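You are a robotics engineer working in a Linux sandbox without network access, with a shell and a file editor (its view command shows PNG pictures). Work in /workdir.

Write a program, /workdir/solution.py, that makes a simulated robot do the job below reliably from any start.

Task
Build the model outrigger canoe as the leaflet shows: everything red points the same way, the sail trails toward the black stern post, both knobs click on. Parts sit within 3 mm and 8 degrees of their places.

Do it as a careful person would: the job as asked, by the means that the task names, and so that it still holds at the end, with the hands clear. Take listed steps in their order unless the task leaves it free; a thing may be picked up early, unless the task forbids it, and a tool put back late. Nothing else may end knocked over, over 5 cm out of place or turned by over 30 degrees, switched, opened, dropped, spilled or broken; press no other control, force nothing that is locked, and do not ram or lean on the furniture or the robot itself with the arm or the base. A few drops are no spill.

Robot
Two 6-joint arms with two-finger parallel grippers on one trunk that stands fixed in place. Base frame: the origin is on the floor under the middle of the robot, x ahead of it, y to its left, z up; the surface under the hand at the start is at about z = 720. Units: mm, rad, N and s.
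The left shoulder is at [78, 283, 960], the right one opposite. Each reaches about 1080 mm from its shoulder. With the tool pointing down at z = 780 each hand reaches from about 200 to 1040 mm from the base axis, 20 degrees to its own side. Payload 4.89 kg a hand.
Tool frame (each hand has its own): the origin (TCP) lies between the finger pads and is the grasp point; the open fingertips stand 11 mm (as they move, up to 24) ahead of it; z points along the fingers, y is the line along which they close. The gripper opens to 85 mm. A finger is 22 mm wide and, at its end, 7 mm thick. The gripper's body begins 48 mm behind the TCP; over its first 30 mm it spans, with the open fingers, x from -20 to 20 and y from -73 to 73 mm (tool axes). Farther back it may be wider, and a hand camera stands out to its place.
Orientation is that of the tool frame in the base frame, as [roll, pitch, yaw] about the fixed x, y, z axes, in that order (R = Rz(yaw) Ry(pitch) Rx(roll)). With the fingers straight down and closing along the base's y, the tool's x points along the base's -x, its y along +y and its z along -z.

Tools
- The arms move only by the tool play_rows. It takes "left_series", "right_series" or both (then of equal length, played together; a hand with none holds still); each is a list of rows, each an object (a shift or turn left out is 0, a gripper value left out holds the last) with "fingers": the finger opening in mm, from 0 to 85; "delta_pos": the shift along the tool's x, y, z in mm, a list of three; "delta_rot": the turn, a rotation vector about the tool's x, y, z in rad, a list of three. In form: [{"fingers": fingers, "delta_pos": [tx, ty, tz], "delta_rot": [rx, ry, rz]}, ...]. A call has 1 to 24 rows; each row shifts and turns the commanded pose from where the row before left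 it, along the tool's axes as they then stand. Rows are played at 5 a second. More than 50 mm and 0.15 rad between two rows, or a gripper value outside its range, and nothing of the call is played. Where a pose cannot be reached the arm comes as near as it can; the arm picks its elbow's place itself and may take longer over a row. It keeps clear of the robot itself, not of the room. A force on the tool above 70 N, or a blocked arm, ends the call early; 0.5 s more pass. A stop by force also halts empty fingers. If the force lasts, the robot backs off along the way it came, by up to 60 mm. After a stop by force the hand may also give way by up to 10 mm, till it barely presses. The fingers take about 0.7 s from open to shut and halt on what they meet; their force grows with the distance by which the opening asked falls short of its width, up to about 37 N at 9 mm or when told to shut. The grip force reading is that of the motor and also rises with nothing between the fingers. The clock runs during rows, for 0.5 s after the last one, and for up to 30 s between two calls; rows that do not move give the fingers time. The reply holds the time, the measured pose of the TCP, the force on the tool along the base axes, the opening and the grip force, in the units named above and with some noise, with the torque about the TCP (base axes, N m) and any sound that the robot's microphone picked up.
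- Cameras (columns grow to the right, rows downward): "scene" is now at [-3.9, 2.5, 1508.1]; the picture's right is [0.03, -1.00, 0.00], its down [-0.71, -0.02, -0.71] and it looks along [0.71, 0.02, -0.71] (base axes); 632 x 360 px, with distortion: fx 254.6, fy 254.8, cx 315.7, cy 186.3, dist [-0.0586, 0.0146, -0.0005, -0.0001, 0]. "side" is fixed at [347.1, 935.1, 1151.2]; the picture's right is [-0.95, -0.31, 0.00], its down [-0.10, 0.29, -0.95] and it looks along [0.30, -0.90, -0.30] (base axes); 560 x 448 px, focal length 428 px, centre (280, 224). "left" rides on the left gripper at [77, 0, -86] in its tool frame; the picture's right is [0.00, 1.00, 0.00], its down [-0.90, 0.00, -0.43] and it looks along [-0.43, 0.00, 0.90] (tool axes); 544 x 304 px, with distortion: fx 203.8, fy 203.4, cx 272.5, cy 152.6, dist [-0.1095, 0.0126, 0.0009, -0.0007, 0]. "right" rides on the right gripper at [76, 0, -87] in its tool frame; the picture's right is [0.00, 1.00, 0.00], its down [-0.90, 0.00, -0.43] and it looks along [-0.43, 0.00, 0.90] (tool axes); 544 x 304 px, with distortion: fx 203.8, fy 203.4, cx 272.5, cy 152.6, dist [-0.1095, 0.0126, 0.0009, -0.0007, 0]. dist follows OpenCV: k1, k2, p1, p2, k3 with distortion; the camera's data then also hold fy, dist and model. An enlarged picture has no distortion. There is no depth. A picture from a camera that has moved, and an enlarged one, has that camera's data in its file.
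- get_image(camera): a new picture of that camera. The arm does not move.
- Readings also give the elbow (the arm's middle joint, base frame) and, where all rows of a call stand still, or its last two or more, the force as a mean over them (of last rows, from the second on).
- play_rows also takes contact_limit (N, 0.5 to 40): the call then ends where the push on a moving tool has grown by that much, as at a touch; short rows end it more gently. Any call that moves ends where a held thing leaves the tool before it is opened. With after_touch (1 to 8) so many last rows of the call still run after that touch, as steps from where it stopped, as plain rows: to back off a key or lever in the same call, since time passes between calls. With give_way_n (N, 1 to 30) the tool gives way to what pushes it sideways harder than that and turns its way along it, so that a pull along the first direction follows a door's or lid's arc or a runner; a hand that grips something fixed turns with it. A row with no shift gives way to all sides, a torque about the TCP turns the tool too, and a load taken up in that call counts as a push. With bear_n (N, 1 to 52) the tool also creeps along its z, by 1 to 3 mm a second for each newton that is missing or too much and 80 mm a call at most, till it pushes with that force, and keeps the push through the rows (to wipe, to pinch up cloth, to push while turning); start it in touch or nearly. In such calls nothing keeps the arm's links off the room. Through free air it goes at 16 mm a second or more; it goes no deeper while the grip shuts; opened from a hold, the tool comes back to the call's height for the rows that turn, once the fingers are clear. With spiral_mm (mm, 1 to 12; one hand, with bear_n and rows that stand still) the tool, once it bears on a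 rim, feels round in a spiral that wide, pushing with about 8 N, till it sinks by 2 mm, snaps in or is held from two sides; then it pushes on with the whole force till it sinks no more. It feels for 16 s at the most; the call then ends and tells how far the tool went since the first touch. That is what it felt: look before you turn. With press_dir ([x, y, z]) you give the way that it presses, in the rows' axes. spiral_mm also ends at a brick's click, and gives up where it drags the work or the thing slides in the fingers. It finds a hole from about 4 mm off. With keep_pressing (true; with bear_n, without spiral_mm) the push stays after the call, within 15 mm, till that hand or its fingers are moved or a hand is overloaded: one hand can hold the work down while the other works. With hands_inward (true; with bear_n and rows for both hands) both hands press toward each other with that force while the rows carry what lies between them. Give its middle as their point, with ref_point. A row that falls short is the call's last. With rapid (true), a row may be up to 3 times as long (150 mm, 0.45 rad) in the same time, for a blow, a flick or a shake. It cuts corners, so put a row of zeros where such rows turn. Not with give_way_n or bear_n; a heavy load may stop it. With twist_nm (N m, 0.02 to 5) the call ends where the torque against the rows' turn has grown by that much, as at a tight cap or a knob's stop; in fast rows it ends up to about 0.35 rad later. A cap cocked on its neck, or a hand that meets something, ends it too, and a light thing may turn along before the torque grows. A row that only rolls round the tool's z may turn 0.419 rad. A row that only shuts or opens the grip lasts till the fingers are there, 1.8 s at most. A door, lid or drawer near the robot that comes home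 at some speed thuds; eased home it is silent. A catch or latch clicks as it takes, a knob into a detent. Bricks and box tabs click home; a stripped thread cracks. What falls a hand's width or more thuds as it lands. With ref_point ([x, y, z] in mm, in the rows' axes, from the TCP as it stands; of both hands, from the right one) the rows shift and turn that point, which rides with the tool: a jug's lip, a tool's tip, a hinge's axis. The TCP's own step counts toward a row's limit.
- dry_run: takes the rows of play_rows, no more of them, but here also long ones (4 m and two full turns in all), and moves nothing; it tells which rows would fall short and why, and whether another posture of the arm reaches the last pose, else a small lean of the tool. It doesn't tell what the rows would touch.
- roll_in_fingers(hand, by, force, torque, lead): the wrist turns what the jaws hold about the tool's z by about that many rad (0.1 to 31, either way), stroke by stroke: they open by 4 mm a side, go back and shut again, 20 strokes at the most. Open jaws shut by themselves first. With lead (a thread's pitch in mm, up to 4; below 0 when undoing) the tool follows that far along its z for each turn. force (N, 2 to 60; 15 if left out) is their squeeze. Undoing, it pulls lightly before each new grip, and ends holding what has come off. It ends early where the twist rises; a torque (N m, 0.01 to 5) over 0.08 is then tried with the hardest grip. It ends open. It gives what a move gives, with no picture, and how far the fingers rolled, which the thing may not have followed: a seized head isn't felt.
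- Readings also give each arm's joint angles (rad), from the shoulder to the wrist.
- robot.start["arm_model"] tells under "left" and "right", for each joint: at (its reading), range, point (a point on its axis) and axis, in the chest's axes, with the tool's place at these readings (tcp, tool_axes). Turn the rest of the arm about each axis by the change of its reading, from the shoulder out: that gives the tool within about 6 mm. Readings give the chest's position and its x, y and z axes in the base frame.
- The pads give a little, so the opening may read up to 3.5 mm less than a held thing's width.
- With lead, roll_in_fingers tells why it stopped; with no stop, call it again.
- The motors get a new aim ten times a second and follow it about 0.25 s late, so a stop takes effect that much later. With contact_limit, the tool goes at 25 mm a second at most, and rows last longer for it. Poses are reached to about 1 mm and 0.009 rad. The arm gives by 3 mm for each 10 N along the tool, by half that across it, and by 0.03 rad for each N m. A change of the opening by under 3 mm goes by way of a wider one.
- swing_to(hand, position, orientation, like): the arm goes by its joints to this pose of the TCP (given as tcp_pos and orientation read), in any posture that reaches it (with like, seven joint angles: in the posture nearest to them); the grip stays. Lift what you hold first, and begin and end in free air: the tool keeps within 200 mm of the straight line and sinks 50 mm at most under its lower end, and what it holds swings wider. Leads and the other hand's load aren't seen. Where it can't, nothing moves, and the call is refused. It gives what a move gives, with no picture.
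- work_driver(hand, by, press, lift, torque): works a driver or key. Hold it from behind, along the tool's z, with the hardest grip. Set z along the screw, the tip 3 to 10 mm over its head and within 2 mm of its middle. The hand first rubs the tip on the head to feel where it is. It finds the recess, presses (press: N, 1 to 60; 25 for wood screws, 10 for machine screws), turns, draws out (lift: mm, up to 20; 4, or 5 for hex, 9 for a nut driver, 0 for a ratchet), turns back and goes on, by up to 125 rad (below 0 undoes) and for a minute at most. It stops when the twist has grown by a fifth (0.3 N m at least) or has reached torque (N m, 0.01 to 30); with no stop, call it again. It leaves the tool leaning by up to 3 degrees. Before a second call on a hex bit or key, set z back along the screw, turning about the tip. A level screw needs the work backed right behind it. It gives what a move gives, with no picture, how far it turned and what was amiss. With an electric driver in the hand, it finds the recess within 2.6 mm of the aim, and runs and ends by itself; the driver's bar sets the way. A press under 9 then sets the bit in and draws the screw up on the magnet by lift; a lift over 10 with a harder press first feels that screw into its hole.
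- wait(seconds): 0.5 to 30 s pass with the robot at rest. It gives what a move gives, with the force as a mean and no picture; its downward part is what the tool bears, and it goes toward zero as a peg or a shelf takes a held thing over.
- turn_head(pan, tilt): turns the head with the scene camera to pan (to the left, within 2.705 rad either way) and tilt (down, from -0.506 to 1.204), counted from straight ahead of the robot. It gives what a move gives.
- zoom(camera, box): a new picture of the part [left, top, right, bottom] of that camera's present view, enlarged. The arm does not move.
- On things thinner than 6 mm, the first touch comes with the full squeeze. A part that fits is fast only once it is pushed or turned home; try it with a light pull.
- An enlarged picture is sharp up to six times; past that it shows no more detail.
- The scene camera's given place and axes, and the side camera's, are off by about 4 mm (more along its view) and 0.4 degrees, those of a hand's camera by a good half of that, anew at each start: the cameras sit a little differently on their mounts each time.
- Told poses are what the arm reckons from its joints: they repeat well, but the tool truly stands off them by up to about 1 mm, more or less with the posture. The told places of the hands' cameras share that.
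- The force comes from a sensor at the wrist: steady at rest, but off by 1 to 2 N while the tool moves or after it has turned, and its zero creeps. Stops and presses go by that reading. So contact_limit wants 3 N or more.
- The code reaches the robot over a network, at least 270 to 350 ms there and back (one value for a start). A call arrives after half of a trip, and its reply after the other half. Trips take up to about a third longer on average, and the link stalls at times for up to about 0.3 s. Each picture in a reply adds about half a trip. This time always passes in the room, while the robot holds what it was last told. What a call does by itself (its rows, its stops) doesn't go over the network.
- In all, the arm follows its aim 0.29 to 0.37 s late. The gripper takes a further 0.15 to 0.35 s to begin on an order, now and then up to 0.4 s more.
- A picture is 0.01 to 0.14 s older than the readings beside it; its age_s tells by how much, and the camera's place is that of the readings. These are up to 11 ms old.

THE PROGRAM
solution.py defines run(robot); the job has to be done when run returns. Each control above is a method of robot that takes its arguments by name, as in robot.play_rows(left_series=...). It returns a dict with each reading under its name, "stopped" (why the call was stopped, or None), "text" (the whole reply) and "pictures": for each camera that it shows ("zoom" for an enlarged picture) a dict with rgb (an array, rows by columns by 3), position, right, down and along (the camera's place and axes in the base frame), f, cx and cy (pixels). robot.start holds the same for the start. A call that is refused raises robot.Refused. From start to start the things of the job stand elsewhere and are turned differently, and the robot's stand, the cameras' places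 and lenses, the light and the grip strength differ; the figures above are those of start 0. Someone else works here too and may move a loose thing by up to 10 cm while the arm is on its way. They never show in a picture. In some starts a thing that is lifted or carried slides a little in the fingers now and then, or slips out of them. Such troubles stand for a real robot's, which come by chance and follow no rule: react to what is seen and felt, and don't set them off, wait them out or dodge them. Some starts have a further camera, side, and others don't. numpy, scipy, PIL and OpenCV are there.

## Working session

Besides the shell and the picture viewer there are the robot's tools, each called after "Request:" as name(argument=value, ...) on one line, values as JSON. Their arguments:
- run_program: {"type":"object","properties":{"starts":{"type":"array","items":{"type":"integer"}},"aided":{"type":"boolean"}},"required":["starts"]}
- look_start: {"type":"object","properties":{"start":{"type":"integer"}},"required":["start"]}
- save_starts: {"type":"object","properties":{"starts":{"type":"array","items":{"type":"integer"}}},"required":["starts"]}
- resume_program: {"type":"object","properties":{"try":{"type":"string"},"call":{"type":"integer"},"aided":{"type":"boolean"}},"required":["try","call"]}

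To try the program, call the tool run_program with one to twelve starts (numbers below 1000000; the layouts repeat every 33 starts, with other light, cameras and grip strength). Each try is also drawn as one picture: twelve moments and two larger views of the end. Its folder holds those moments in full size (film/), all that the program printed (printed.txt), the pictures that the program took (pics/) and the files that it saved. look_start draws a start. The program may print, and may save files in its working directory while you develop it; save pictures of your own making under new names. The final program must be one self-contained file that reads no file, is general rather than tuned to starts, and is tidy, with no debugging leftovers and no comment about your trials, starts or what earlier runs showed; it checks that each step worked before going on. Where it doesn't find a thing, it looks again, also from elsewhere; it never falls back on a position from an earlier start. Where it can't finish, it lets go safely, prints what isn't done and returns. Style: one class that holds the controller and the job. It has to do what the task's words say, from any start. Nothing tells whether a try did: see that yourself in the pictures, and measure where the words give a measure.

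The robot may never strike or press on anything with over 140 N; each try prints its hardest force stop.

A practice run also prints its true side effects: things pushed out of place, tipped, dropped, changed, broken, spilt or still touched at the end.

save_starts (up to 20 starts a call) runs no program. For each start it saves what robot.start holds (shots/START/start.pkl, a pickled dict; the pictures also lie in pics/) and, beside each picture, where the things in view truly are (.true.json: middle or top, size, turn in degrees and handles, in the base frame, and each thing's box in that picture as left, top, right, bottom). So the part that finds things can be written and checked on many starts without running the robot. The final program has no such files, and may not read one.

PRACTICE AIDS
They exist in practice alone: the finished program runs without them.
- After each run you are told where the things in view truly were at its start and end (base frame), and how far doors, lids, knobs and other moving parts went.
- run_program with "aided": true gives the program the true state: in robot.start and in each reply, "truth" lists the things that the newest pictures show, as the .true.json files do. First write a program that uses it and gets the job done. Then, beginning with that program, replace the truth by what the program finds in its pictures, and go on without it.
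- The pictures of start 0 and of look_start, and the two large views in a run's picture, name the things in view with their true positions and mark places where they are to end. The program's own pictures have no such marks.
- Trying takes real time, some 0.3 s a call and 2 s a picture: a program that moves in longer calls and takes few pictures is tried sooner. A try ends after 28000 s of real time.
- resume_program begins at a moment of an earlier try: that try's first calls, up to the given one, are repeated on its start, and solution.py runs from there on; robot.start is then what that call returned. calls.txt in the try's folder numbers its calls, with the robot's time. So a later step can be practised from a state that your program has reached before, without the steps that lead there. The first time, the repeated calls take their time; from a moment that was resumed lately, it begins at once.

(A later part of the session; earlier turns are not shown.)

View /tmp/m.png

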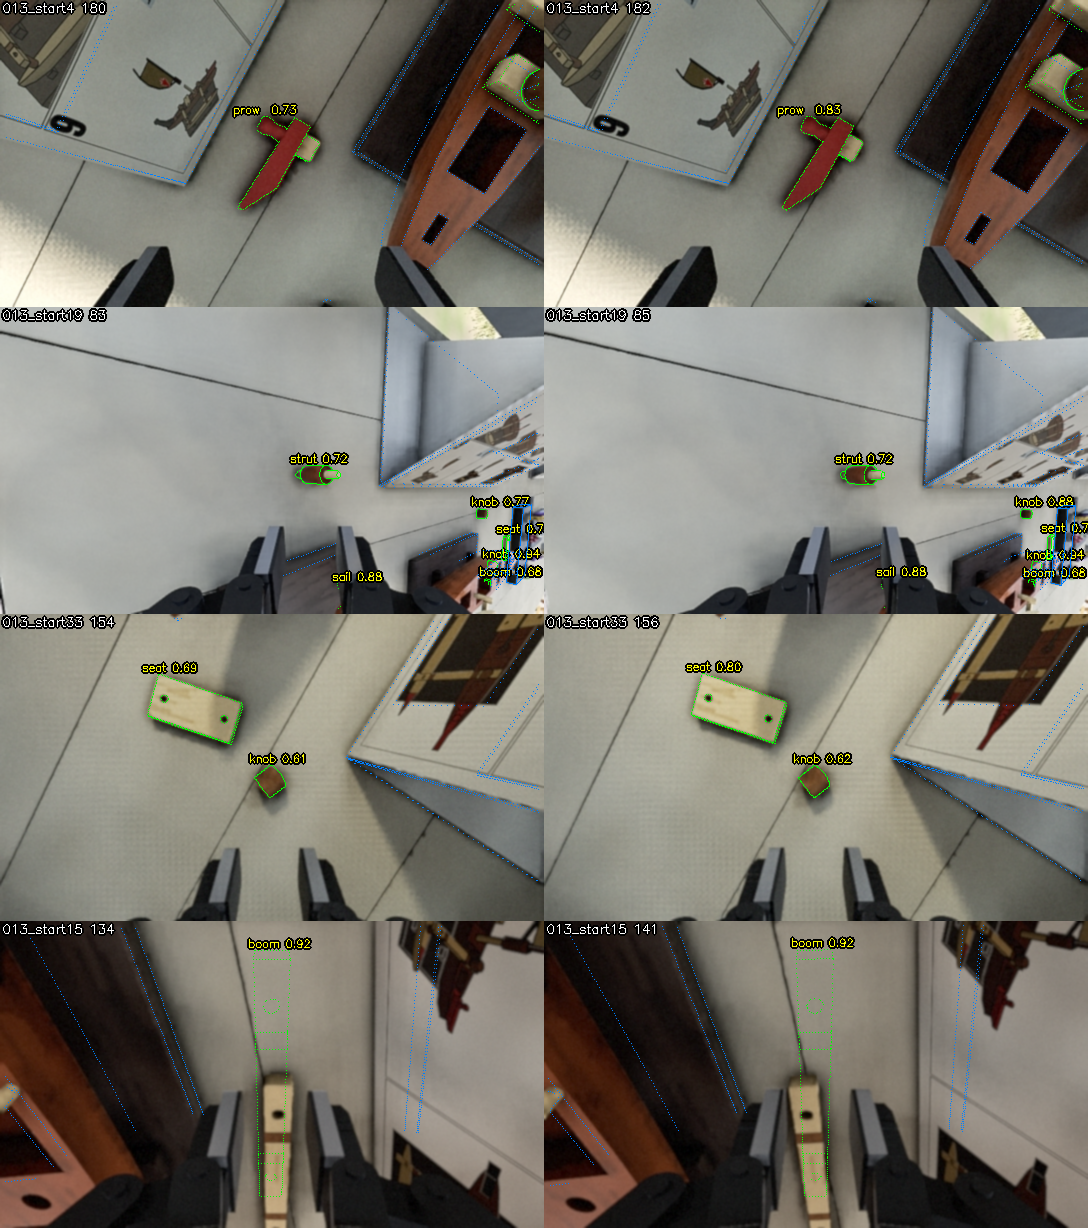

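```bash
cd /workdir && ls && wc -l src/*.py dev/*.py && cat src/00_head.py
```

```text
data
dev
pics
runs
shots
solution.py
src
start0
   449 src/00_head.py
   176 src/10_robot.py
   161 src/20_vision.py
   393 src/21_find.py
   439 src/30_job.py
    47 dev/base0.py
     7 dev/build.py
    39 dev/cover.py
   101 dev/dbg.py
    10 dev/ed.py
    92 dev/geo.py
    37 dev/kin0.py
    11 dev/lay.py
    19 dev/mont.py
   100 dev/off.py
    32 dev/plan_test.py
    26 dev/rect.py
    37 dev/replay.py
     8 dev/see.py
    26 dev/t_fine.py
    10 dev/t_job.py
    13 dev/t_survey.py
    28 dev/tune.py
    21 dev/why.py
  2282 total
"""Builds the model outrigger canoe with two arms, in the order of the leaflet.

Colour proposes where the parts lie; fitting the edges of their shapes to the pictures confirms
and measures them. A planner picks grips that reach and keep clear of everything seen, and sets
a part down or hands it over where one grip will not do. Each part is measured in the fingers,
lined up over its pegs or hole, lowered by feel and looked at afterwards.

Units are mm, rad and N. A pose is a 4 x 4 matrix, in the base frame unless said otherwise.
"""

from functools import lru_cache
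from itertools import combinations_with_replacement, product
from types import SimpleNamespace

import cv2
import numpy as np
from numpy.linalg import inv, norm
from scipy import ndimage
from scipy.sparse.csgraph import dijkstra
from scipy.spatial import ConvexHull
from scipy.spatial.distance import cdist
from scipy.spatial.transform import Rotation

X, Y, Z = np.eye(3)
SIDE = {"left": 1, "right": -1}
OTHER = {"left": "right", "right": "left"}


# ---------------------------------------------------------------- geometry

def unit(vector):
    return vector / np.maximum(norm(vector, axis=-1, keepdims=True), 1e-9)


def frame(shift=(0, 0, 0), turn=(0, 0, 0)):
    pose = np.eye(4)
    pose[:3, :3] = cv2.Rodrigues(np.array(turn, float))[0]
    pose[:3, 3] = shift
    return pose


def axes_frame(origin, y, z):
    """The pose with this z axis whose y axis comes nearest to y."""
    pose = frame(origin)
    x = unit(np.cross(y, z))
    pose[:3, :3] = np.c_[x, np.cross(unit(z), x), unit(z)]
    return pose


def apply(pose, points):
    return np.asarray(points, float) @ pose[:3, :3].T + pose[:3, 3]


def turn_of(pose):
    return Rotation.from_matrix(pose[:3, :3]).as_rotvec()


def spins(count):
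    return [frame(turn=Z * 2 * np.pi * k / count) for k in range(count)]


def solid(colour, points):
    """A convex piece of a shape, with its face planes and its edges."""
    points = np.array(points, float)
    hull = ConvexHull(points)
    planes, face = np.unique(hull.equations.round(5), axis=0, return_inverse=True)
    face = face.ravel()
    links = np.array([(corners[k - 1], corners[k - 2], face[i], face[near[k]])
                      for i, (corners, near) in enumerate(zip(hull.simplices, hull.neighbors))
                      for k in range(3) if face[i] < face[near[k]]])
    bend = (planes[links[:, 2], :3] * planes[links[:, 3], :3]).sum(1)
    return SimpleNamespace(colour=colour, points=points[hull.vertices], planes=planes,
                           edges=points[links[:, :2]], faces=links[:, 2:], sharp=bend < 0.55,
                           low=points.min(0), high=points.max(0))


def box(colour, xs, ys, zs):
    return solid(colour, list(product(xs, ys, zs)))


def rounded_box(colour, middle, halves, radius):
    corner = np.array(halves) - radius + radius * unit(np.array(list(product((0.0, 1.0), repeat=3))))
    return solid(colour, np.concatenate([middle + corner * signs for signs in product((1, -1), repeat=3)]))


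def plate(colour, outline, ys):
    return solid(colour, [(x, y, z) for x, z in outline for y in ys])


def lathe(colour, profile, x=0, y=0):
    angles = np.arange(20) * np.pi / 10
    return solid(colour, [(x + r * np.cos(a), y + r * np.sin(a), z)
                          for r, z in profile for a in angles])


def peg(x, y, z, radius, height):
    shoulder = z + height - np.sign(height) * 0.6 * radius
    return lathe(PALE, [(radius, z), (radius, shoulder), (0.68 * radius, z + height)], x, y)


def hole(x, y, zs, radius):
    return lathe(BLACK, [(radius, zs[0] - 0.03), (radius, zs[1] + 0.03)], x, y)


def recess(xs, ys, z):
    return box(BLACK, xs, ys, (z - 3, z + 0.03))


def boat(colour, deck, stations):
    """A hull, the same fore and aft, from (x, half beam, keel height) at its stations."""
    return solid(colour, [(fore * x, side * beam * share, keel + (deck - keel) * level)
                          for x, beam, keel in stations for fore in (1, -1) for side in (1, -1)
                          for share, level in ((1, 1), (0.97, 0.5), (0.7, 0))])


def spar(start, end, radius):
    across = np.cross(unit(np.array([end[0] - start[0], 0.0, end[1] - start[1]])), Y)
    return solid(BROWN, [np.array([x, 0, z]) + radius * (across * np.cos(a) + Y * np.sin(a))
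                         for x, z in (start, end) for a in np.arange(12) * np.pi / 6])


def tenon(colour):
    return solid(colour, [*product((-8, 8), (-3, 3), (0, -10.6)),
                          *product((-6.9, 6.9), (-1.9, 1.9), [-12])])


def corners_of(shape):
    return np.concatenate([piece.points for piece in shape])


def middle_of(shape):
    corners = corners_of(shape)
    return (corners.min(0) + corners.max(0)) / 2


def fingertip(width):
    """How far the fingertips stand ahead of the TCP at this opening."""
    return np.sqrt(57.5 ** 2 - (width / 2 - 5.6) ** 2) - 33.0


@lru_cache(maxsize=None)
def finger_shape(width):
    """The two pads, followed by a generous outline of the links that carry them."""
    tip, half = fingertip(width), width / 2
    arc = [(side * (6 + 5 * np.cos(a)), tip - 5 + 5 * np.sin(a))
           for a in np.linspace(0, np.pi / 2, 6) for side in (1, -1)]
    outline = arc + [(11, tip - 37), (-11, tip - 37)]
    shape = [plate(PAD, outline, (side * (half + 0.1), side * (half + 6.7))) for side in (1, -1)]
    for side in (1, -1):
        links = [(half, tip - 36), (half + 33, tip - 42), (72, -80), (4, -80), (half, tip - 50)]
        shape += [box(UNSEEN, (-8, 8), (side * (half + 6), side * (half + 16)), (tip - 40, tip - 14)),
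                  solid(UNSEEN, [(x, side * y, z) for y, z in links for x in (-21, 21)])]
    return shape + [box(UNSEEN, (-21, 21), (-40, 40), (-80, -47))]


# ---------------------------------------------------------------- the kit

TABLE, PALE, RED, BROWN, DARK, BLACK, PAD, PAPER, UNSEEN = range(9)
# Lightness, yellowness and redness of each of these, counted from the table's.
TINT = np.array([(0, 0, 0), (0.2, 0.38, 0.13), (-0.7, 0.6, 1.4), (-1.2, 0.5, 0.55), (-1.3, -0.12, 0.1),
                 (-2.4, -0.1, 0), (-1.6, -0.15, 0), (0.1, -0.1, 0), (0, 0, 0)])

# The canoe's frame: x toward the bow, y away from the float, z up from the table.
DECK, CHOCK, FLOAT_Y, BOOM_X, SLOT_X, MAST_X, SEAT_X = 68, 24, -115, 70, 150, 26, -26
MAST_FOOT, SAIL_FOOT = 44, 117
HULL = [
    boat(BROWN, DECK, [(0, 26, 21), (60, 25.1, 21), (120, 19.9, 23), (164, 11.1, 33), (190, 3.5, 50)]),
    box(DARK, (-125, 125), (-145, 45), (0, 12)),
    solid(RED, [(x, y, z) for x, y in ((125.5, -16), (125.5, 16), (137.5, 0)) for z in (DECK - 1, DECK + 0.1)]),
    recess((-59, 11), (-19, 19), DECK), recess((41, 59), (-19, 19), DECK),
    hole(MAST_X, 0, (DECK - 3, DECK), 5.25),
    *[piece for end in (1, -1) for piece in (
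        recess((end * 83, end * 121), (-12, 12), DECK),
        recess((end * SLOT_X - 8.3, end * SLOT_X + 8.3), (-3.3, 3.3), DECK),
        box(DARK, (end * BOOM_X - 8, end * BOOM_X + 8), (FLOAT_Y - 11, FLOAT_Y + 11), (9, CHOCK)),
        peg(end * BOOM_X, 0, DECK, 3, 21), peg(end * BOOM_X, FLOAT_Y, CHOCK, 3, 8),
        peg(SEAT_X, end * 22.5, DECK, 2, 11))]]
BLOCK = [box(DARK, (-65, 65), (-135, 135), (0, 22)), recess((-38.5, -21.5), (-8.6, -1.4), 22),
         hole(-35, -110, (19, 22), 3.7), hole(35, -110, (19, 22), 3.7),
         hole(0, -60, (19, 22), 5.6), peg(40, 110, 22, 4.6, 30)]
IN_BLOCK = [("mast", frame((0, -60, 5))), ("stern post", frame((30, 50, 22))),
            ("sail", frame((40, 110, 22), Y * -0.035)), ("prow board", frame((-30, -5, 22))),
            ("strut", frame((-35, -110, 33))), ("strut", frame((35, -110, 33)))]
LEAN = frame(turn=X * -0.474)
LEAFLET = [plate(PAPER, [(-210, 0), (210, 0), (210, 2), (-210, 2)], (3, 193)),
           *[solid(colour, apply(LEAN, list(product(*spans)))) for colour, *spans in (
               (PAPER, (-210, 210), (0, 3), (0, 297)), (BLACK, (92, 164), (-0.1, 2), (14, 76)),
               *[(DARK, (-201, 201), (-0.1, 2), (z - 0.5, z + 0.5)) for z in (9, 94, 179, 264)],
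               *[(DARK, (x - 0.5, x + 0.5), (-0.1, 2), (94, 264)) for x in (-201, -100, 0, 100, 201)])]]
RACK = [box(BLACK, (-55, 55), (-110, 110), (0, 24))]
FIXTURES = {"hull": HULL, "block": BLOCK, "leaflet": LEAFLET, "rack": RACK}
WORK_AREA = np.array([(-478, -430), (560, 352)])
# Room that is left to the railing behind the table and to the kit that the rack belongs to.
KEEP_OUT = {"hull": [box(UNSEEN, (-900, 1400), (385, 600), (0, 450))],
            "rack": [box(UNSEEN, (-50, 170), (-105, 105), (0, 75)),
                     box(UNSEEN, (85, 180), (-140, 140), (0, 30)),
                     box(UNSEEN, (175, 800), (-140, 440), (0, 210)),
                     box(UNSEEN, (80, 800), (150, 440), (0, 270))]}

SAIL_CURVE = [(-8, 24), (-44, 34), (-74, 70), (-86, 122), (-81, 178), (-65, 228)]
SHAPES = {
    "float": [boat(PALE, 22, [(0, 12.6, 0), (40, 12.2, 0), (80, 10, 0), (110, 6.2, 3), (135, 2, 11)]),
              solid(RED, [(x, y, z) for x, y in ((85, -8.8), (85, 8.8), (130, 0)) for z in (21, 22.1)]),
              hole(-90, 0, (0, 22), 3.25), hole(50, 0, (0, 22), 3.25)],
    "strut": [lathe(BROWN, [(7.15, -11), (7.15, 11)]),
              peg(0, 0, 10, 3, 13), peg(0, 0, -10, 3, -13)],
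    "boom": [box(PALE, (-7, 7), (-77.5, 77.5), (-5, 5)),
             *[piece for end in (1, -1) for piece in (
                 box(BROWN, (-7.1, 7.1), (end * 35.8, end * 44.8), (-5.1, 5.1)),
                 hole(0, end * 57.5, (-5, 5), 3.4))]],
    "knob": [lathe(BROWN, [(9.5, 0), (9.5, 14.5), (8, 15.8), (2, 17)]), hole(0, 0, (0, 3), 3.3)],
    "seat": [box(PALE, (-15, 15), (-31, 31), (-4.5, 4.5)),
             hole(0, -22.5, (-4.5, 4.5), 2.6), hole(0, 22.5, (-4.5, 4.5), 2.6)],
    "stern post": [plate(BLACK, [(-30, 0), (12.5, 0), (14, 10), (-12, 30), (-36, 30)], (-5.3, 5.3)),
                   plate(BLACK, [(-36, 30), (-12, 30), (-26, 75), (-40, 75)], (-4.8, 4.8)),
                   rounded_box(BLACK, (-33, 0, 80), (11, 7, 6), 3), tenon(PALE)],
    "prow board": [plate(RED, [(-14, 0), (36, 0), (62, 14), (62, 18), (-14, 13)], (-6, 6)),
                   lathe(RED, [(5.2, 12), (5.7, 16), (4.8, 22)]),
                   lathe(RED, [(4.8, 22), (6.3, 27), (6.3, 31), (5, 33)]), tenon(PALE)],
    "mast": [lathe(PALE, [(3.8, 0), (5.1, 2.3), (5.1, 102.7), (3.8, 105)])],
    "sail": [lathe(BROWN, [(9, 0), (9, 33), (6.5, 38.5)]), spar((0, 38), (0, 210), 3.3),
             *[spar(a, b, 2.2) for a, b in zip(SAIL_CURVE, SAIL_CURVE[1:])],
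             plate(PALE, [(0, 41), *SAIL_CURVE[1:5], (0, 200)], (-0.5, 0.5))],
}


def kind_of(name, count, same, rests, floor, depth, holds):
    """A kind of part.

    same: the turns that leave it as it is; rests: the turns in which it can lie on a table;
    floor: the height on it that fingers must stay above when it is in place; depth: how far it
    slides home; holds: (closing axis, width, middle, half sizes, demerit) of faces to grip.
    """
    shape, resting = SHAPES[name], []
    for turn in rests:
        pose = frame(turn=turn) @ frame(-middle_of(shape))
        resting.append(frame(-Z * apply(pose, corners_of(shape))[:, 2].min()) @ pose)
    return SimpleNamespace(name=name, count=count, shape=shape, same=np.array(same), rests=resting,
                           usual=1 if name in ("float", "boom", "seat", "knob") else 2,
                           floor=floor, depth=depth, holds=holds)


LEVEL, QUARTER, HALF = np.zeros(3), np.pi / 2, np.pi
EITHER_END = [spin @ frame(turn=turn) for turn in (LEVEL, X * HALF) for spin in spins(24)]
KINDS = {kind.name: kind for kind in (
    kind_of("float", 1, spins(1), [LEVEL, X * 1.5, X * -1.5, X * HALF], 0, 8,
            [(Y, width, (x, 0, 16), (11, 6), demerit) for x, width, demerit in (
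                (-10, 25, 0), (-50, 24, 0.7), (40, 24, 0.7), (-85, 20, 2.5), (85, 20, 2.5))]
            + [(Z, 22, (-10, 0, 11), (11, 8), 0.5)]),
    kind_of("strut", 2, EITHER_END, [LEVEL, Y * QUARTER], -11, 12,
            [(Y, 15, (0, 0, 0), (2, 10), 0), (Z, 46, (0, 0, 0), (2, 2), 2)]),
    kind_of("boom", 2, spins(2), [LEVEL, Y * QUARTER], -5, 21,
            [(X, 14, (0, y, 0), (11, 5), abs(y) / 40) for y in (0, -24, 24, -60, 60)]
            + [(Z, 10, (0, 0, 0), (7, 11), 0.5)]),
    kind_of("knob", 2, spins(24), [LEVEL, Y * QUARTER, X * HALF], 0, 11,
            [(Y, 19, (0, 0, 7), (2, 6.5), 0), (Z, 17, (0, 0, 8.5), (5, 5), 2)]),
    kind_of("seat", 1, spins(2), [LEVEL, Y * QUARTER], -4.5, 11,
            [(X, 30, (0, y, 0), (11, 4.5), abs(y) / 20) for y in (0, -19, 19)]
            + [(Y, 62, (0, 0, 0), (11, 4.5), 0.3), (Z, 9, (0, 0, 0), (15, 11), 1)]),
    kind_of("stern post", 1, spins(1), [X * QUARTER, X * -QUARTER], 0, 12,
            [(Y, 14, (-33, 0, 80), (10, 5), 0.2), (Y, 12, (-10, 0, 12), (14, 10), 0),
             (X, 22, (-33, 0, 80), (6, 5), 1)]),
    kind_of("prow board", 1, spins(1), [X * QUARTER, X * -QUARTER, Y * 0.39, (3.12, 0, -0.4)], 0, 12,
            [(Y, 12, (20, 0, 8), (11, 7), 0), (X, 76, (24, 0, 12), (6, 6), 1),
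             (Z, 15.5, (23, 0, 7.7), (10, 6), 1.2)]),
    kind_of("mast", 1, [frame(Z * 52.5) @ turn @ frame(Z * -52.5) for turn in EITHER_END],
            [Y * QUARTER], 40, DECK - MAST_FOOT,
            [(Y, 10, (0, 0, 90), (2, 12), 0), (Y, 10, (0, 0, 55), (2, 12), 0.5)]),
    kind_of("sail", 1, spins(1), [X * 1.6, X * -1.6], 0, MAST_FOOT + 105 - SAIL_FOOT,
            [(Y, 6.6, (0, 0, 199), (2, 10), 0), (Y, 18, (0, 0, 18), (2, 14), 0),
             (X, 18, (0, 0, 9), (2, 8), 1)]))}

STEPS = [("float", (20, FLOAT_Y, CHOCK)),
         *[("strut", (x, FLOAT_Y, DECK - 11)) for x in (BOOM_X, -BOOM_X)],
         *[("boom", (x, FLOAT_Y / 2, DECK + 5)) for x in (-BOOM_X, BOOM_X)],
         *[("knob", (x, 0, DECK + 10)) for x in (-BOOM_X, BOOM_X)],
         ("seat", (SEAT_X, 0, DECK + 4.5)),
         ("prow board", (SLOT_X, 0, DECK)), ("stern post", (-SLOT_X, 0, DECK)),
         ("mast", (MAST_X, 0, MAST_FOOT)), ("sail", (MAST_X, 0, SAIL_FOOT))]
# Once let go, the sail leans aft as far as the play of its socket and of the mast allows.
SAG = frame((-2.6, 0, 0), Y * -0.087)


# ---------------------------------------------------------------- the arms

UPPER_ARM, FOREARM, WRIST_ASIDE, WRIST_AHEAD, TOOL_LENGTH = 425, 392, 134, 100, 242
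JOINT_LOW = np.array([-1.5, -0.35, 0.2, 0.6, 0.3, -2.98])
JOINT_HIGH = np.array([1.3, 1.85, 2.7, 4.6, 2.84, 2.98])
JOINT_COST = np.array([2.2, 2.2, 1.5, 1, 1, 0.8])
ROOMY = 14      # a gap that counts as wide
BACK_OFF = 40   # how far a hand stands back from a grip, along its fingers
LIFT = 45       # how far a part is lifted before it is carried
HOVER = 30      # how far above its pegs or hole it arrives
SURE = 0.5      # the belief above which a sighting counts as sure
SQUEEZE = 14    # how much narrower than a part the fingers are told to shut
DETOUR = 7      # how awkward it is to change grips, or to turn a part by gripping it


def arm_root(hand):
    return np.array([60.0, 420 * SIDE[hand], 960])


def arm_frames(hand, joints):
    """The tool poses for rows of joint angles, and balls (centres, radii) around the links."""
    side = SIDE[hand]
    pan, lift, elbow, pitch, lean, roll = np.atleast_2d(joints).T[:, :, None]
    out = X * np.cos(pan) - Y * side * np.sin(pan)
    across = np.cross(Z, out)
    root = arm_root(hand) + 0 * out
    bend = root + UPPER_ARM * (out * np.sin(lift) + Z * np.cos(lift))
    cuff = bend + FOREARM * (out * np.sin(lift + elbow) + Z * np.cos(lift + elbow))
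    ahead = out * np.cos(lift + elbow - pitch) - Z * np.sin(lift + elbow - pitch)
    aside = -side * across * WRIST_ASIDE
    wrist = cuff + aside + WRIST_AHEAD * ahead
    z = np.cross(across, ahead) * np.sin(lean) - side * across * np.cos(lean)
    x = side * np.cross(z, ahead) * np.sin(roll) - ahead * np.cos(roll)
    tools = np.tile(np.eye(4), (len(z), 1, 1))
    tools[:, :3] = np.stack([x, np.cross(z, x), z, wrist + TOOL_LENGTH * z], 2)
    links = [(root + aside, bend + aside, 6, 80), (bend + aside, bend, 3, 80), (bend, cuff, 10, 60),
             (cuff - 0.15 * aside, cuff + aside, 5, 56), (cuff + aside - 20 * ahead, wrist, 4, 55),
             (wrist - 20 * z, wrist + 85 * z, 4, 53)]
    centres = np.concatenate([np.linspace(a, b, count, axis=1) for a, b, count, _ in links], 1)
    return tools, centres, np.concatenate([[radius] * count for _, _, count, radius in links])


def joints_for(hand, tools):
    """The elbow-up joint angles for tool poses, and whether they lie within the joints' range."""
    side, tools = SIDE[hand], np.reshape(tools, (-1, 4, 4))
    x, z = tools[:, :3, 0], tools[:, :3, 2]
    wrist = tools[:, :3, 3] - TOOL_LENGTH * z - arm_root(hand)
    heading = np.arctan2(wrist[:, 1], wrist[:, 0]) + side * np.arcsin(
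        WRIST_ASIDE / np.maximum(norm(wrist[:, :2], axis=1), WRIST_ASIDE))
    out = np.c_[np.cos(heading), np.sin(heading), 0 * heading]
    across = np.cross(Z, out)
    ahead = unit(np.cross(z, across))
    cuff = wrist - WRIST_AHEAD * ahead
    far, high = (cuff * out).sum(1), cuff[:, 2]
    elbow = np.arccos(np.clip((far ** 2 + high ** 2 - UPPER_ARM ** 2 - FOREARM ** 2)
                              / (2 * UPPER_ARM * FOREARM), -1, 1))
    lift = np.arctan2(far, high) - np.arctan2(FOREARM * np.sin(elbow), UPPER_ARM + FOREARM * np.cos(elbow))
    joints = np.c_[-side * heading, lift, elbow,
                   lift + elbow + np.arctan2(ahead[:, 2], (ahead * out).sum(1)),
                   np.arccos(np.clip(-side * (z * across).sum(1), -1, 1)),
                   np.arctan2(side * (x * np.cross(z, ahead)).sum(1), -(x * ahead).sum(1))]
    return joints, ((joints > JOINT_LOW) & (joints < JOINT_HIGH)).all(1)


@lru_cache(maxsize=None)
def hand_balls(width):
    """Balls (x, y, z, radius) around the gripper and its camera, with a margin, in the tool frame."""
    tip, half = fingertip(width), width / 2
    finger = [(x, half + y, tip - 0.5, 1.5) for x in (-10.5, 10.5) for y in (0.5, 6.3)]
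    finger += [(x, half + 3.4, tip - back, 4.6) for x in (-7.6, 0, 7.6) for back in (3.6, 10, 17, 24, 32)]
    finger += [(0, half + 8, tip - back, 9) for back in (23, 33)]
    finger += [(x, half + y, tip - back, 12) for x in (-6, 6) for y, back in ((11, 45), (24, 51))]
    finger += [(x, (half + 21) / 2, (tip - 122) / 2, 13) for x in (-12, 12)]
    finger += [(0, half / 2 + 41, tip - 68, 16), (0, 58, -64 - half / 2, 17)]
    body = [(0, y, -68, 25) for y in (-18, 0, 18)]
    body += [(0, 0, -105, 47), (0, 0, -135, 49), (-45, 0, -100, 28), (55, 0, -112, 15), (82, 0, -98, 27)]
    return np.r_[finger, np.array(finger) * (1, -1, 1, 1), body]


@lru_cache(maxsize=None)
def part_balls(name):
    """Balls (x, y, z, radius) that cover a part."""
    balls = []
    for piece in SHAPES[name]:
        counts = np.ceil((piece.high - piece.low) / 15).astype(int)
        cell = (piece.high - piece.low) / counts
        centres = piece.low + (np.array(list(np.ndindex(*counts))) + 0.5) * cell
        outside = (centres @ piece.planes[:, :3].T + piece.planes[:, 3]).max(1)
        balls += [(*centre, norm(cell) / 2) for centre in centres[outside < norm(cell) / 2]]
    return np.array(balls)


def carried(tools, balls):
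    """Where tool-frame balls are at each of these tool poses."""
    return balls[:, :3] @ tools[:, :3, :3].transpose(0, 2, 1) + tools[:, None, :3, 3]


def gap_to_bodies(centres, radii, bodies, gaps):
    """Narrows each gap to the distance between its set of balls and the (shape, pose) bodies."""
    gaps, count = np.minimum(gaps, ROOMY), centres.shape[1]
    live = np.flatnonzero(gaps > -ROOMY)
    points, radii, owner = centres[live].reshape(-1, 3), np.tile(radii, len(live)), np.repeat(live, count)
    for shape, pose in bodies:
        corners, near = apply(pose, corners_of(shape)), np.arange(len(points))
        for axis in (2, 1, 0):
            low, high = corners[:, axis].min(), corners[:, axis].max()
            near = near[abs(points[near, axis] - (low + high) / 2) < (high - low) / 2 + radii[near] + ROOMY]
        if not len(near):
            continue
        local = apply(inv(pose), points[near])
        for piece in shape:
            rough = norm(local - np.clip(local, piece.low, piece.high), axis=1)
            close = np.flatnonzero(rough - radii[near] < gaps[owner[near]])
            exact = (local[close] @ piece.planes[:, :3].T + piece.planes[:, 3]).max(1)
            np.minimum.at(gaps, owner[near[close]], np.maximum(rough[close], exact) - radii[near[close]])
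    return gaps


def gap_to_balls(centres, radii, others, other_radii):
    gaps = (cdist(centres.reshape(-1, 3), others) - other_radii).min(1)
    return (gaps.reshape(centres.shape[:2]) - radii).min(1)


def opening_for(width):
    return min(float(width) + 10, 85.0)


@lru_cache(maxsize=None)
def grips_of(name):
    """Ways to grip a part: tool poses in its frame, widths, demerits, and which are square-on.

    For each direction of approach, the pads are placed to cover the most of the faces while
    they keep above one or two of the surfaces that the part may lie or be mounted on.
    """
    kind, grips = KINDS[name], {}
    floors = np.array([rest[2] for rest in kind.rests] + [(0, 0, 1, -kind.floor)])
    shifts = np.array(list(product(np.arange(-12, 12.1, 1.5), np.arange(-6, 14.1, 0.5))))
    for number, (axis, width, middle, (half_a, half_b), demerit) in enumerate(kind.holds):
        a, b = (X, Y) if axis[2] else (np.cross(Z, axis), Z)
        face = np.array([u * half_a * a + v * half_b * b for u, v in product(np.linspace(-1, 1, 9), repeat=2)])
        options = []
        for degrees in range(0, 360, 10):
            ahead = a * np.sin(np.radians(degrees)) - b * np.cos(np.radians(degrees))
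            aside = np.cross(axis, ahead)
            behind = shifts[:, 1:] - face @ ahead
            inside = np.clip(np.minimum(11 - abs(face @ aside - shifts[:, :1]), behind) / 2 + 0.5, 0, 1)
            cover = (inside * np.clip((22 - behind) / 4, -1, 1)).mean(1) - shifts ** 2 @ (0.003, 0.0002)
            tips = middle + shifts[:, :1] * aside + shifts[:, 1:] * ahead
            sweep = 11 * abs(floors[:, :3] @ aside) + (opening_for(width) / 2 + 7) * abs(floors[:, :3] @ axis)
            above = (tips @ floors[:, :3].T + floors[:, 3] - sweep > 1.7) & (floors[:, :3] @ ahead < -0.1)
            above = np.c_[above, np.full(len(tips), degrees % 90 == 0)]
            for i, j in combinations_with_replacement(range(above.shape[1]), 2):
                allowed = cover * (above[:, i] & above[:, j])
                options.append((allowed.max(), degrees, allowed.argmax(), tips[allowed.argmax()], ahead))
        for (cover, degrees, index, tip, ahead), flip in product(options, (1, -1)):
            if cover > 0.14:
                pose = axes_frame(tip - fingertip(width) * ahead, flip * axis, ahead)
                grips[number, degrees, index, flip] = (
                    pose, width, demerit + 4 * (1 - cover) ** 2, degrees % 30 == 0)
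    poses, widths, demerits, plain = map(np.array, zip(*grips.values()))
    free = np.ones(len(poses), bool)
    for width, back in product(set(widths), (0, 12, 25)):
        rows, balls = widths == width, hand_balls(opening_for(width))
        free[rows] &= gap_to_bodies(carried(poses[rows] @ frame(-Z * back), balls), balls[:, 3],
                                    [(kind.shape, np.eye(4))], np.ones(rows.sum())) > 0
    return SimpleNamespace(poses=poses[free], widths=widths[free], demerits=demerits[free], plain=plain[free])
```

```bash
cd /workdir && cat src/10_robot.py
```

```text
class CanoeBuilder:
    """Controls the robot and does the job. A step that goes wrong raises RuntimeError."""

    def __init__(self, robot):
        self.robot, self.state = robot, robot.start
        self.random = np.random.default_rng(0)
        self.lenses = dict(robot.start["pictures"])
        self.aim = {hand: self.tool(hand) for hand in SIDE}
        self.mount = {hand: inv(self.tool(hand)) @ self.told_pose(self.lenses[hand]) for hand in SIDE}
        self.trim = np.eye(4)   # how the head's camera stands off its told place
        self.table = 720.0
        self.heard = ""
        self.girth = 1.0        # below 1, the margins around the arms are cut down
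        self.fixtures = {}      # name: pose
        self.loose = []         # parts seen lying about: kind, pose, belief
        self.built = {}         # number of the step: part
        self.held = None        # hand, kind, grip (the tool's pose in the part's frame), width

    # ------------------------------------------------------------ moving

    def tool(self, hand):
        turn = Rotation.from_euler("xyz", self.state[hand + "_orientation"])
        return frame(self.state[hand + "_tcp_pos"], turn.as_rotvec())

    def joints(self, hand):
        return np.delete(self.state[hand + "_joint angles"], 2)

    def opening(self, hand):
        return float(self.state[hand + "_grip_width"])

    def play(self, hand, rows, **options):
        """Plays rows; False if the robot stopped them."""
        for first in range(0, len(rows), 24):
            self.state = self.robot.play_rows(**{hand + "_series": rows[first:first + 24]}, **options)
            self.heard += str(self.state.get("heard", ""))
            if self.state["stopped"]:
                self.aim[hand] = self.tool(hand)
                return False
        return True

    def follow(self, hand, poses, **options):
        rows = []
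        for pose in poses:
            step = inv(self.aim[hand]) @ pose
            rows.append({"delta_pos": step[:3, 3].tolist(), "delta_rot": turn_of(step).tolist()})
            self.aim[hand] = pose
        return self.play(hand, rows, **options)

    def line(self, start, goal, stride):
        step = inv(start) @ goal
        count = int(max(norm(step[:3, 3]) / stride, norm(turn_of(step)) / 0.14)) + 1
        return [start @ frame(step[:3, 3] * share, turn_of(step) * share)
                for share in np.arange(1, count + 1) / count]

    def glide(self, hand, goal, stride=15):
        """Moves straight through free air and comes to rest."""
        if not self.follow(hand, self.line(self.aim[hand], goal, stride) + [goal]):
            raise RuntimeError(f"the {hand} hand was {self.state['stopped']}")

    def feel(self, hand, goal, stride, limit):
        """Moves straight until something pushes back; tells whether it did."""
        way = unit(goal[:3, 3] - self.aim[hand][:3, 3])
        if self.follow(hand, self.line(self.aim[hand], goal, stride), contact_limit=limit):
            return False
        if "row's line" in self.state["stopped"]:
            self.aim[hand] = frame(way * (way @ (self.tool(hand) - goal)[:3, 3])) @ goal
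        return True

    def set_fingers(self, hand, width):
        self.play(hand, [{"fingers": float(width)}, {}])

    def bodies(self, without=None):
        parts = [part for part in (*self.loose, *self.built.values()) if part is not without]
        return ([(FIXTURES[name], pose) for name, pose in self.fixtures.items() if name != without]
                + [(part.kind.shape, part.pose) for part in parts])

    def keep_out(self):
        return [(KEEP_OUT[name], pose) for name, pose in self.fixtures.items() if name in KEEP_OUT]

    def arm_balls(self, hand, joints, balls):
        tools, centres, radii = arm_frames(hand, joints)
        return np.concatenate([centres, carried(tools, balls)], 1), self.girth * np.r_[radii, balls[:, 3]]

    def load_balls(self, hand):
        """Balls around the gripper as it is now and around what it holds."""
        balls = hand_balls(round(self.opening(hand)))
        if self.held and self.held.hand == hand:
            load = part_balls(self.held.kind.name)
            return np.r_[balls, np.c_[apply(inv(self.held.grip), load[:, :3]), load[:, 3]]]
        return balls

    def room(self, hand, joints, balls, without=None):
        """The gap between the arm, in each of these postures, and the things on the table."""
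        centres, radii = self.arm_balls(hand, joints, balls)
        over_table = (centres[..., 2] - radii).min(1) - self.table - 36
        return gap_to_bodies(centres, radii, self.bodies(without) + self.keep_out(), over_table)

    def find_path(self, hand, goal):
        """Postures that lead from the present one to the goal without touching anything."""
        start, balls = joints_for(hand, self.aim[hand])[0][0], self.load_balls(hand)
        other, other_radii = self.arm_balls(OTHER[hand], self.joints(OTHER[hand]), self.load_balls(OTHER[hand]))

        def gaps(joints):
            apart = gap_to_balls(*self.arm_balls(hand, joints, balls), other[0], other_radii)
            return np.minimum(self.room(hand, joints, balls), apart - 10)

        ends = np.array([start, goal])
        end_gaps = gaps(ends)

        def free(joints):
            away = cdist(joints * JOINT_COST, ends * JOINT_COST)
            return gaps(joints) > np.minimum((end_gaps + 30 * away).min(1), ROOMY) - 1.5

        def between(a, b):
            return np.linspace(a, b, int(norm((b - a) * JOINT_COST) / 0.04) + 2)

        if free(between(start, goal)).all():
            return ends
        for scatter, count in ((0.25, 40), (0.5, 80), (0.9, 120)):
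            share = np.clip(self.random.uniform(-0.6, 1.6, (count, 1)), 0, 1)
            nodes = start + share * (goal - start) + (
                self.random.normal(size=(count, 6)) * self.random.uniform(0, scatter, (count, 1)) / JOINT_COST)
            nodes[:, 1] -= self.random.uniform(0, 0.2 + scatter / 2, count)
            nodes = np.clip(nodes, JOINT_LOW, JOINT_HIGH)
            nodes = np.r_[ends, nodes[free(nodes)]]
            lengths, cleared = cdist(nodes * JOINT_COST, nodes * JOINT_COST) + 0.1, set()
            for _ in range(150):
                previous = dijkstra(lengths, indices=1, return_predecessors=True)[1]
                path = [0]
                while previous[path[-1]] >= 0:
                    path.append(previous[path[-1]])
                if len(path) == 1:
                    break
                for a, b in zip(path, path[1:]):
                    if (a, b) not in cleared and not free(between(nodes[a], nodes[b])).all():
                        lengths[a, b] = lengths[b, a] = np.inf
                        break
                    cleared.add((a, b))
                else:
                    return nodes[path]
        raise RuntimeError(f"no free way for the {hand} arm")

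    def travel(self, hand, goal):
        """Takes the hand to a pose by a free way and lets it come to rest."""
        joints, reachable = joints_for(hand, goal)
        if not reachable[0]:
            raise RuntimeError(f"the {hand} arm does not reach")
        path, poses = self.find_path(hand, joints[0]), [self.aim[hand]]
        for a, b in zip(path, path[1:]):
            fine = np.linspace(0, 1, 60)
            tools = arm_frames(hand, a + fine[:, None] * (b - a))[0]
            turns = Rotation.from_matrix(tools[:, :3, :3])
            effort = np.r_[0, np.cumsum(np.maximum(norm(np.diff(tools[:, :3, 3], axis=0), axis=1) / 44,
                                                   (turns[:-1].inv() * turns[1:]).magnitude() / 0.135))]
            pace = np.r_[0.4, np.ones(int(effort[-1] + 0.2)), 0.4]
            shares = np.interp(np.cumsum(pace) / pace.sum() * effort[-1], effort, fine)
            for pose in arm_frames(hand, a + shares[:, None] * (b - a))[0]:
                poses += self.line(poses[-1], pose, 49)
        if not self.follow(hand, poses[1:] + [goal]):
            raise RuntimeError(f"the {hand} hand was {self.state['stopped']}")
        miss = inv(goal) @ self.tool(hand)
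        if norm(miss[:3, 3]) > 4 or norm(turn_of(miss)) > 0.04:
            self.aim[hand] = self.tool(hand)
            raise RuntimeError(f"the {hand} hand fell short")
        self.aim[hand] = goal @ frame(0.3 * miss[:3, 3], 0.3 * turn_of(miss))

    def park(self, hand):
        """Takes the hand out to its side, clear of the work and of the head's view."""
        side = SIDE[hand]
        rest = axes_frame((500, 600 * side, self.table + 270), (-0.4 * side, 1, 0), -Z)
        if norm(self.aim[hand][:3, 3] - rest[:3, 3]) > 20:
            joints = joints_for(hand, rest)[0]
            joints[0, 5] = np.clip(self.joints(hand)[5], -2, 2)
            self.travel(hand, arm_frames(hand, joints)[0][0])
```

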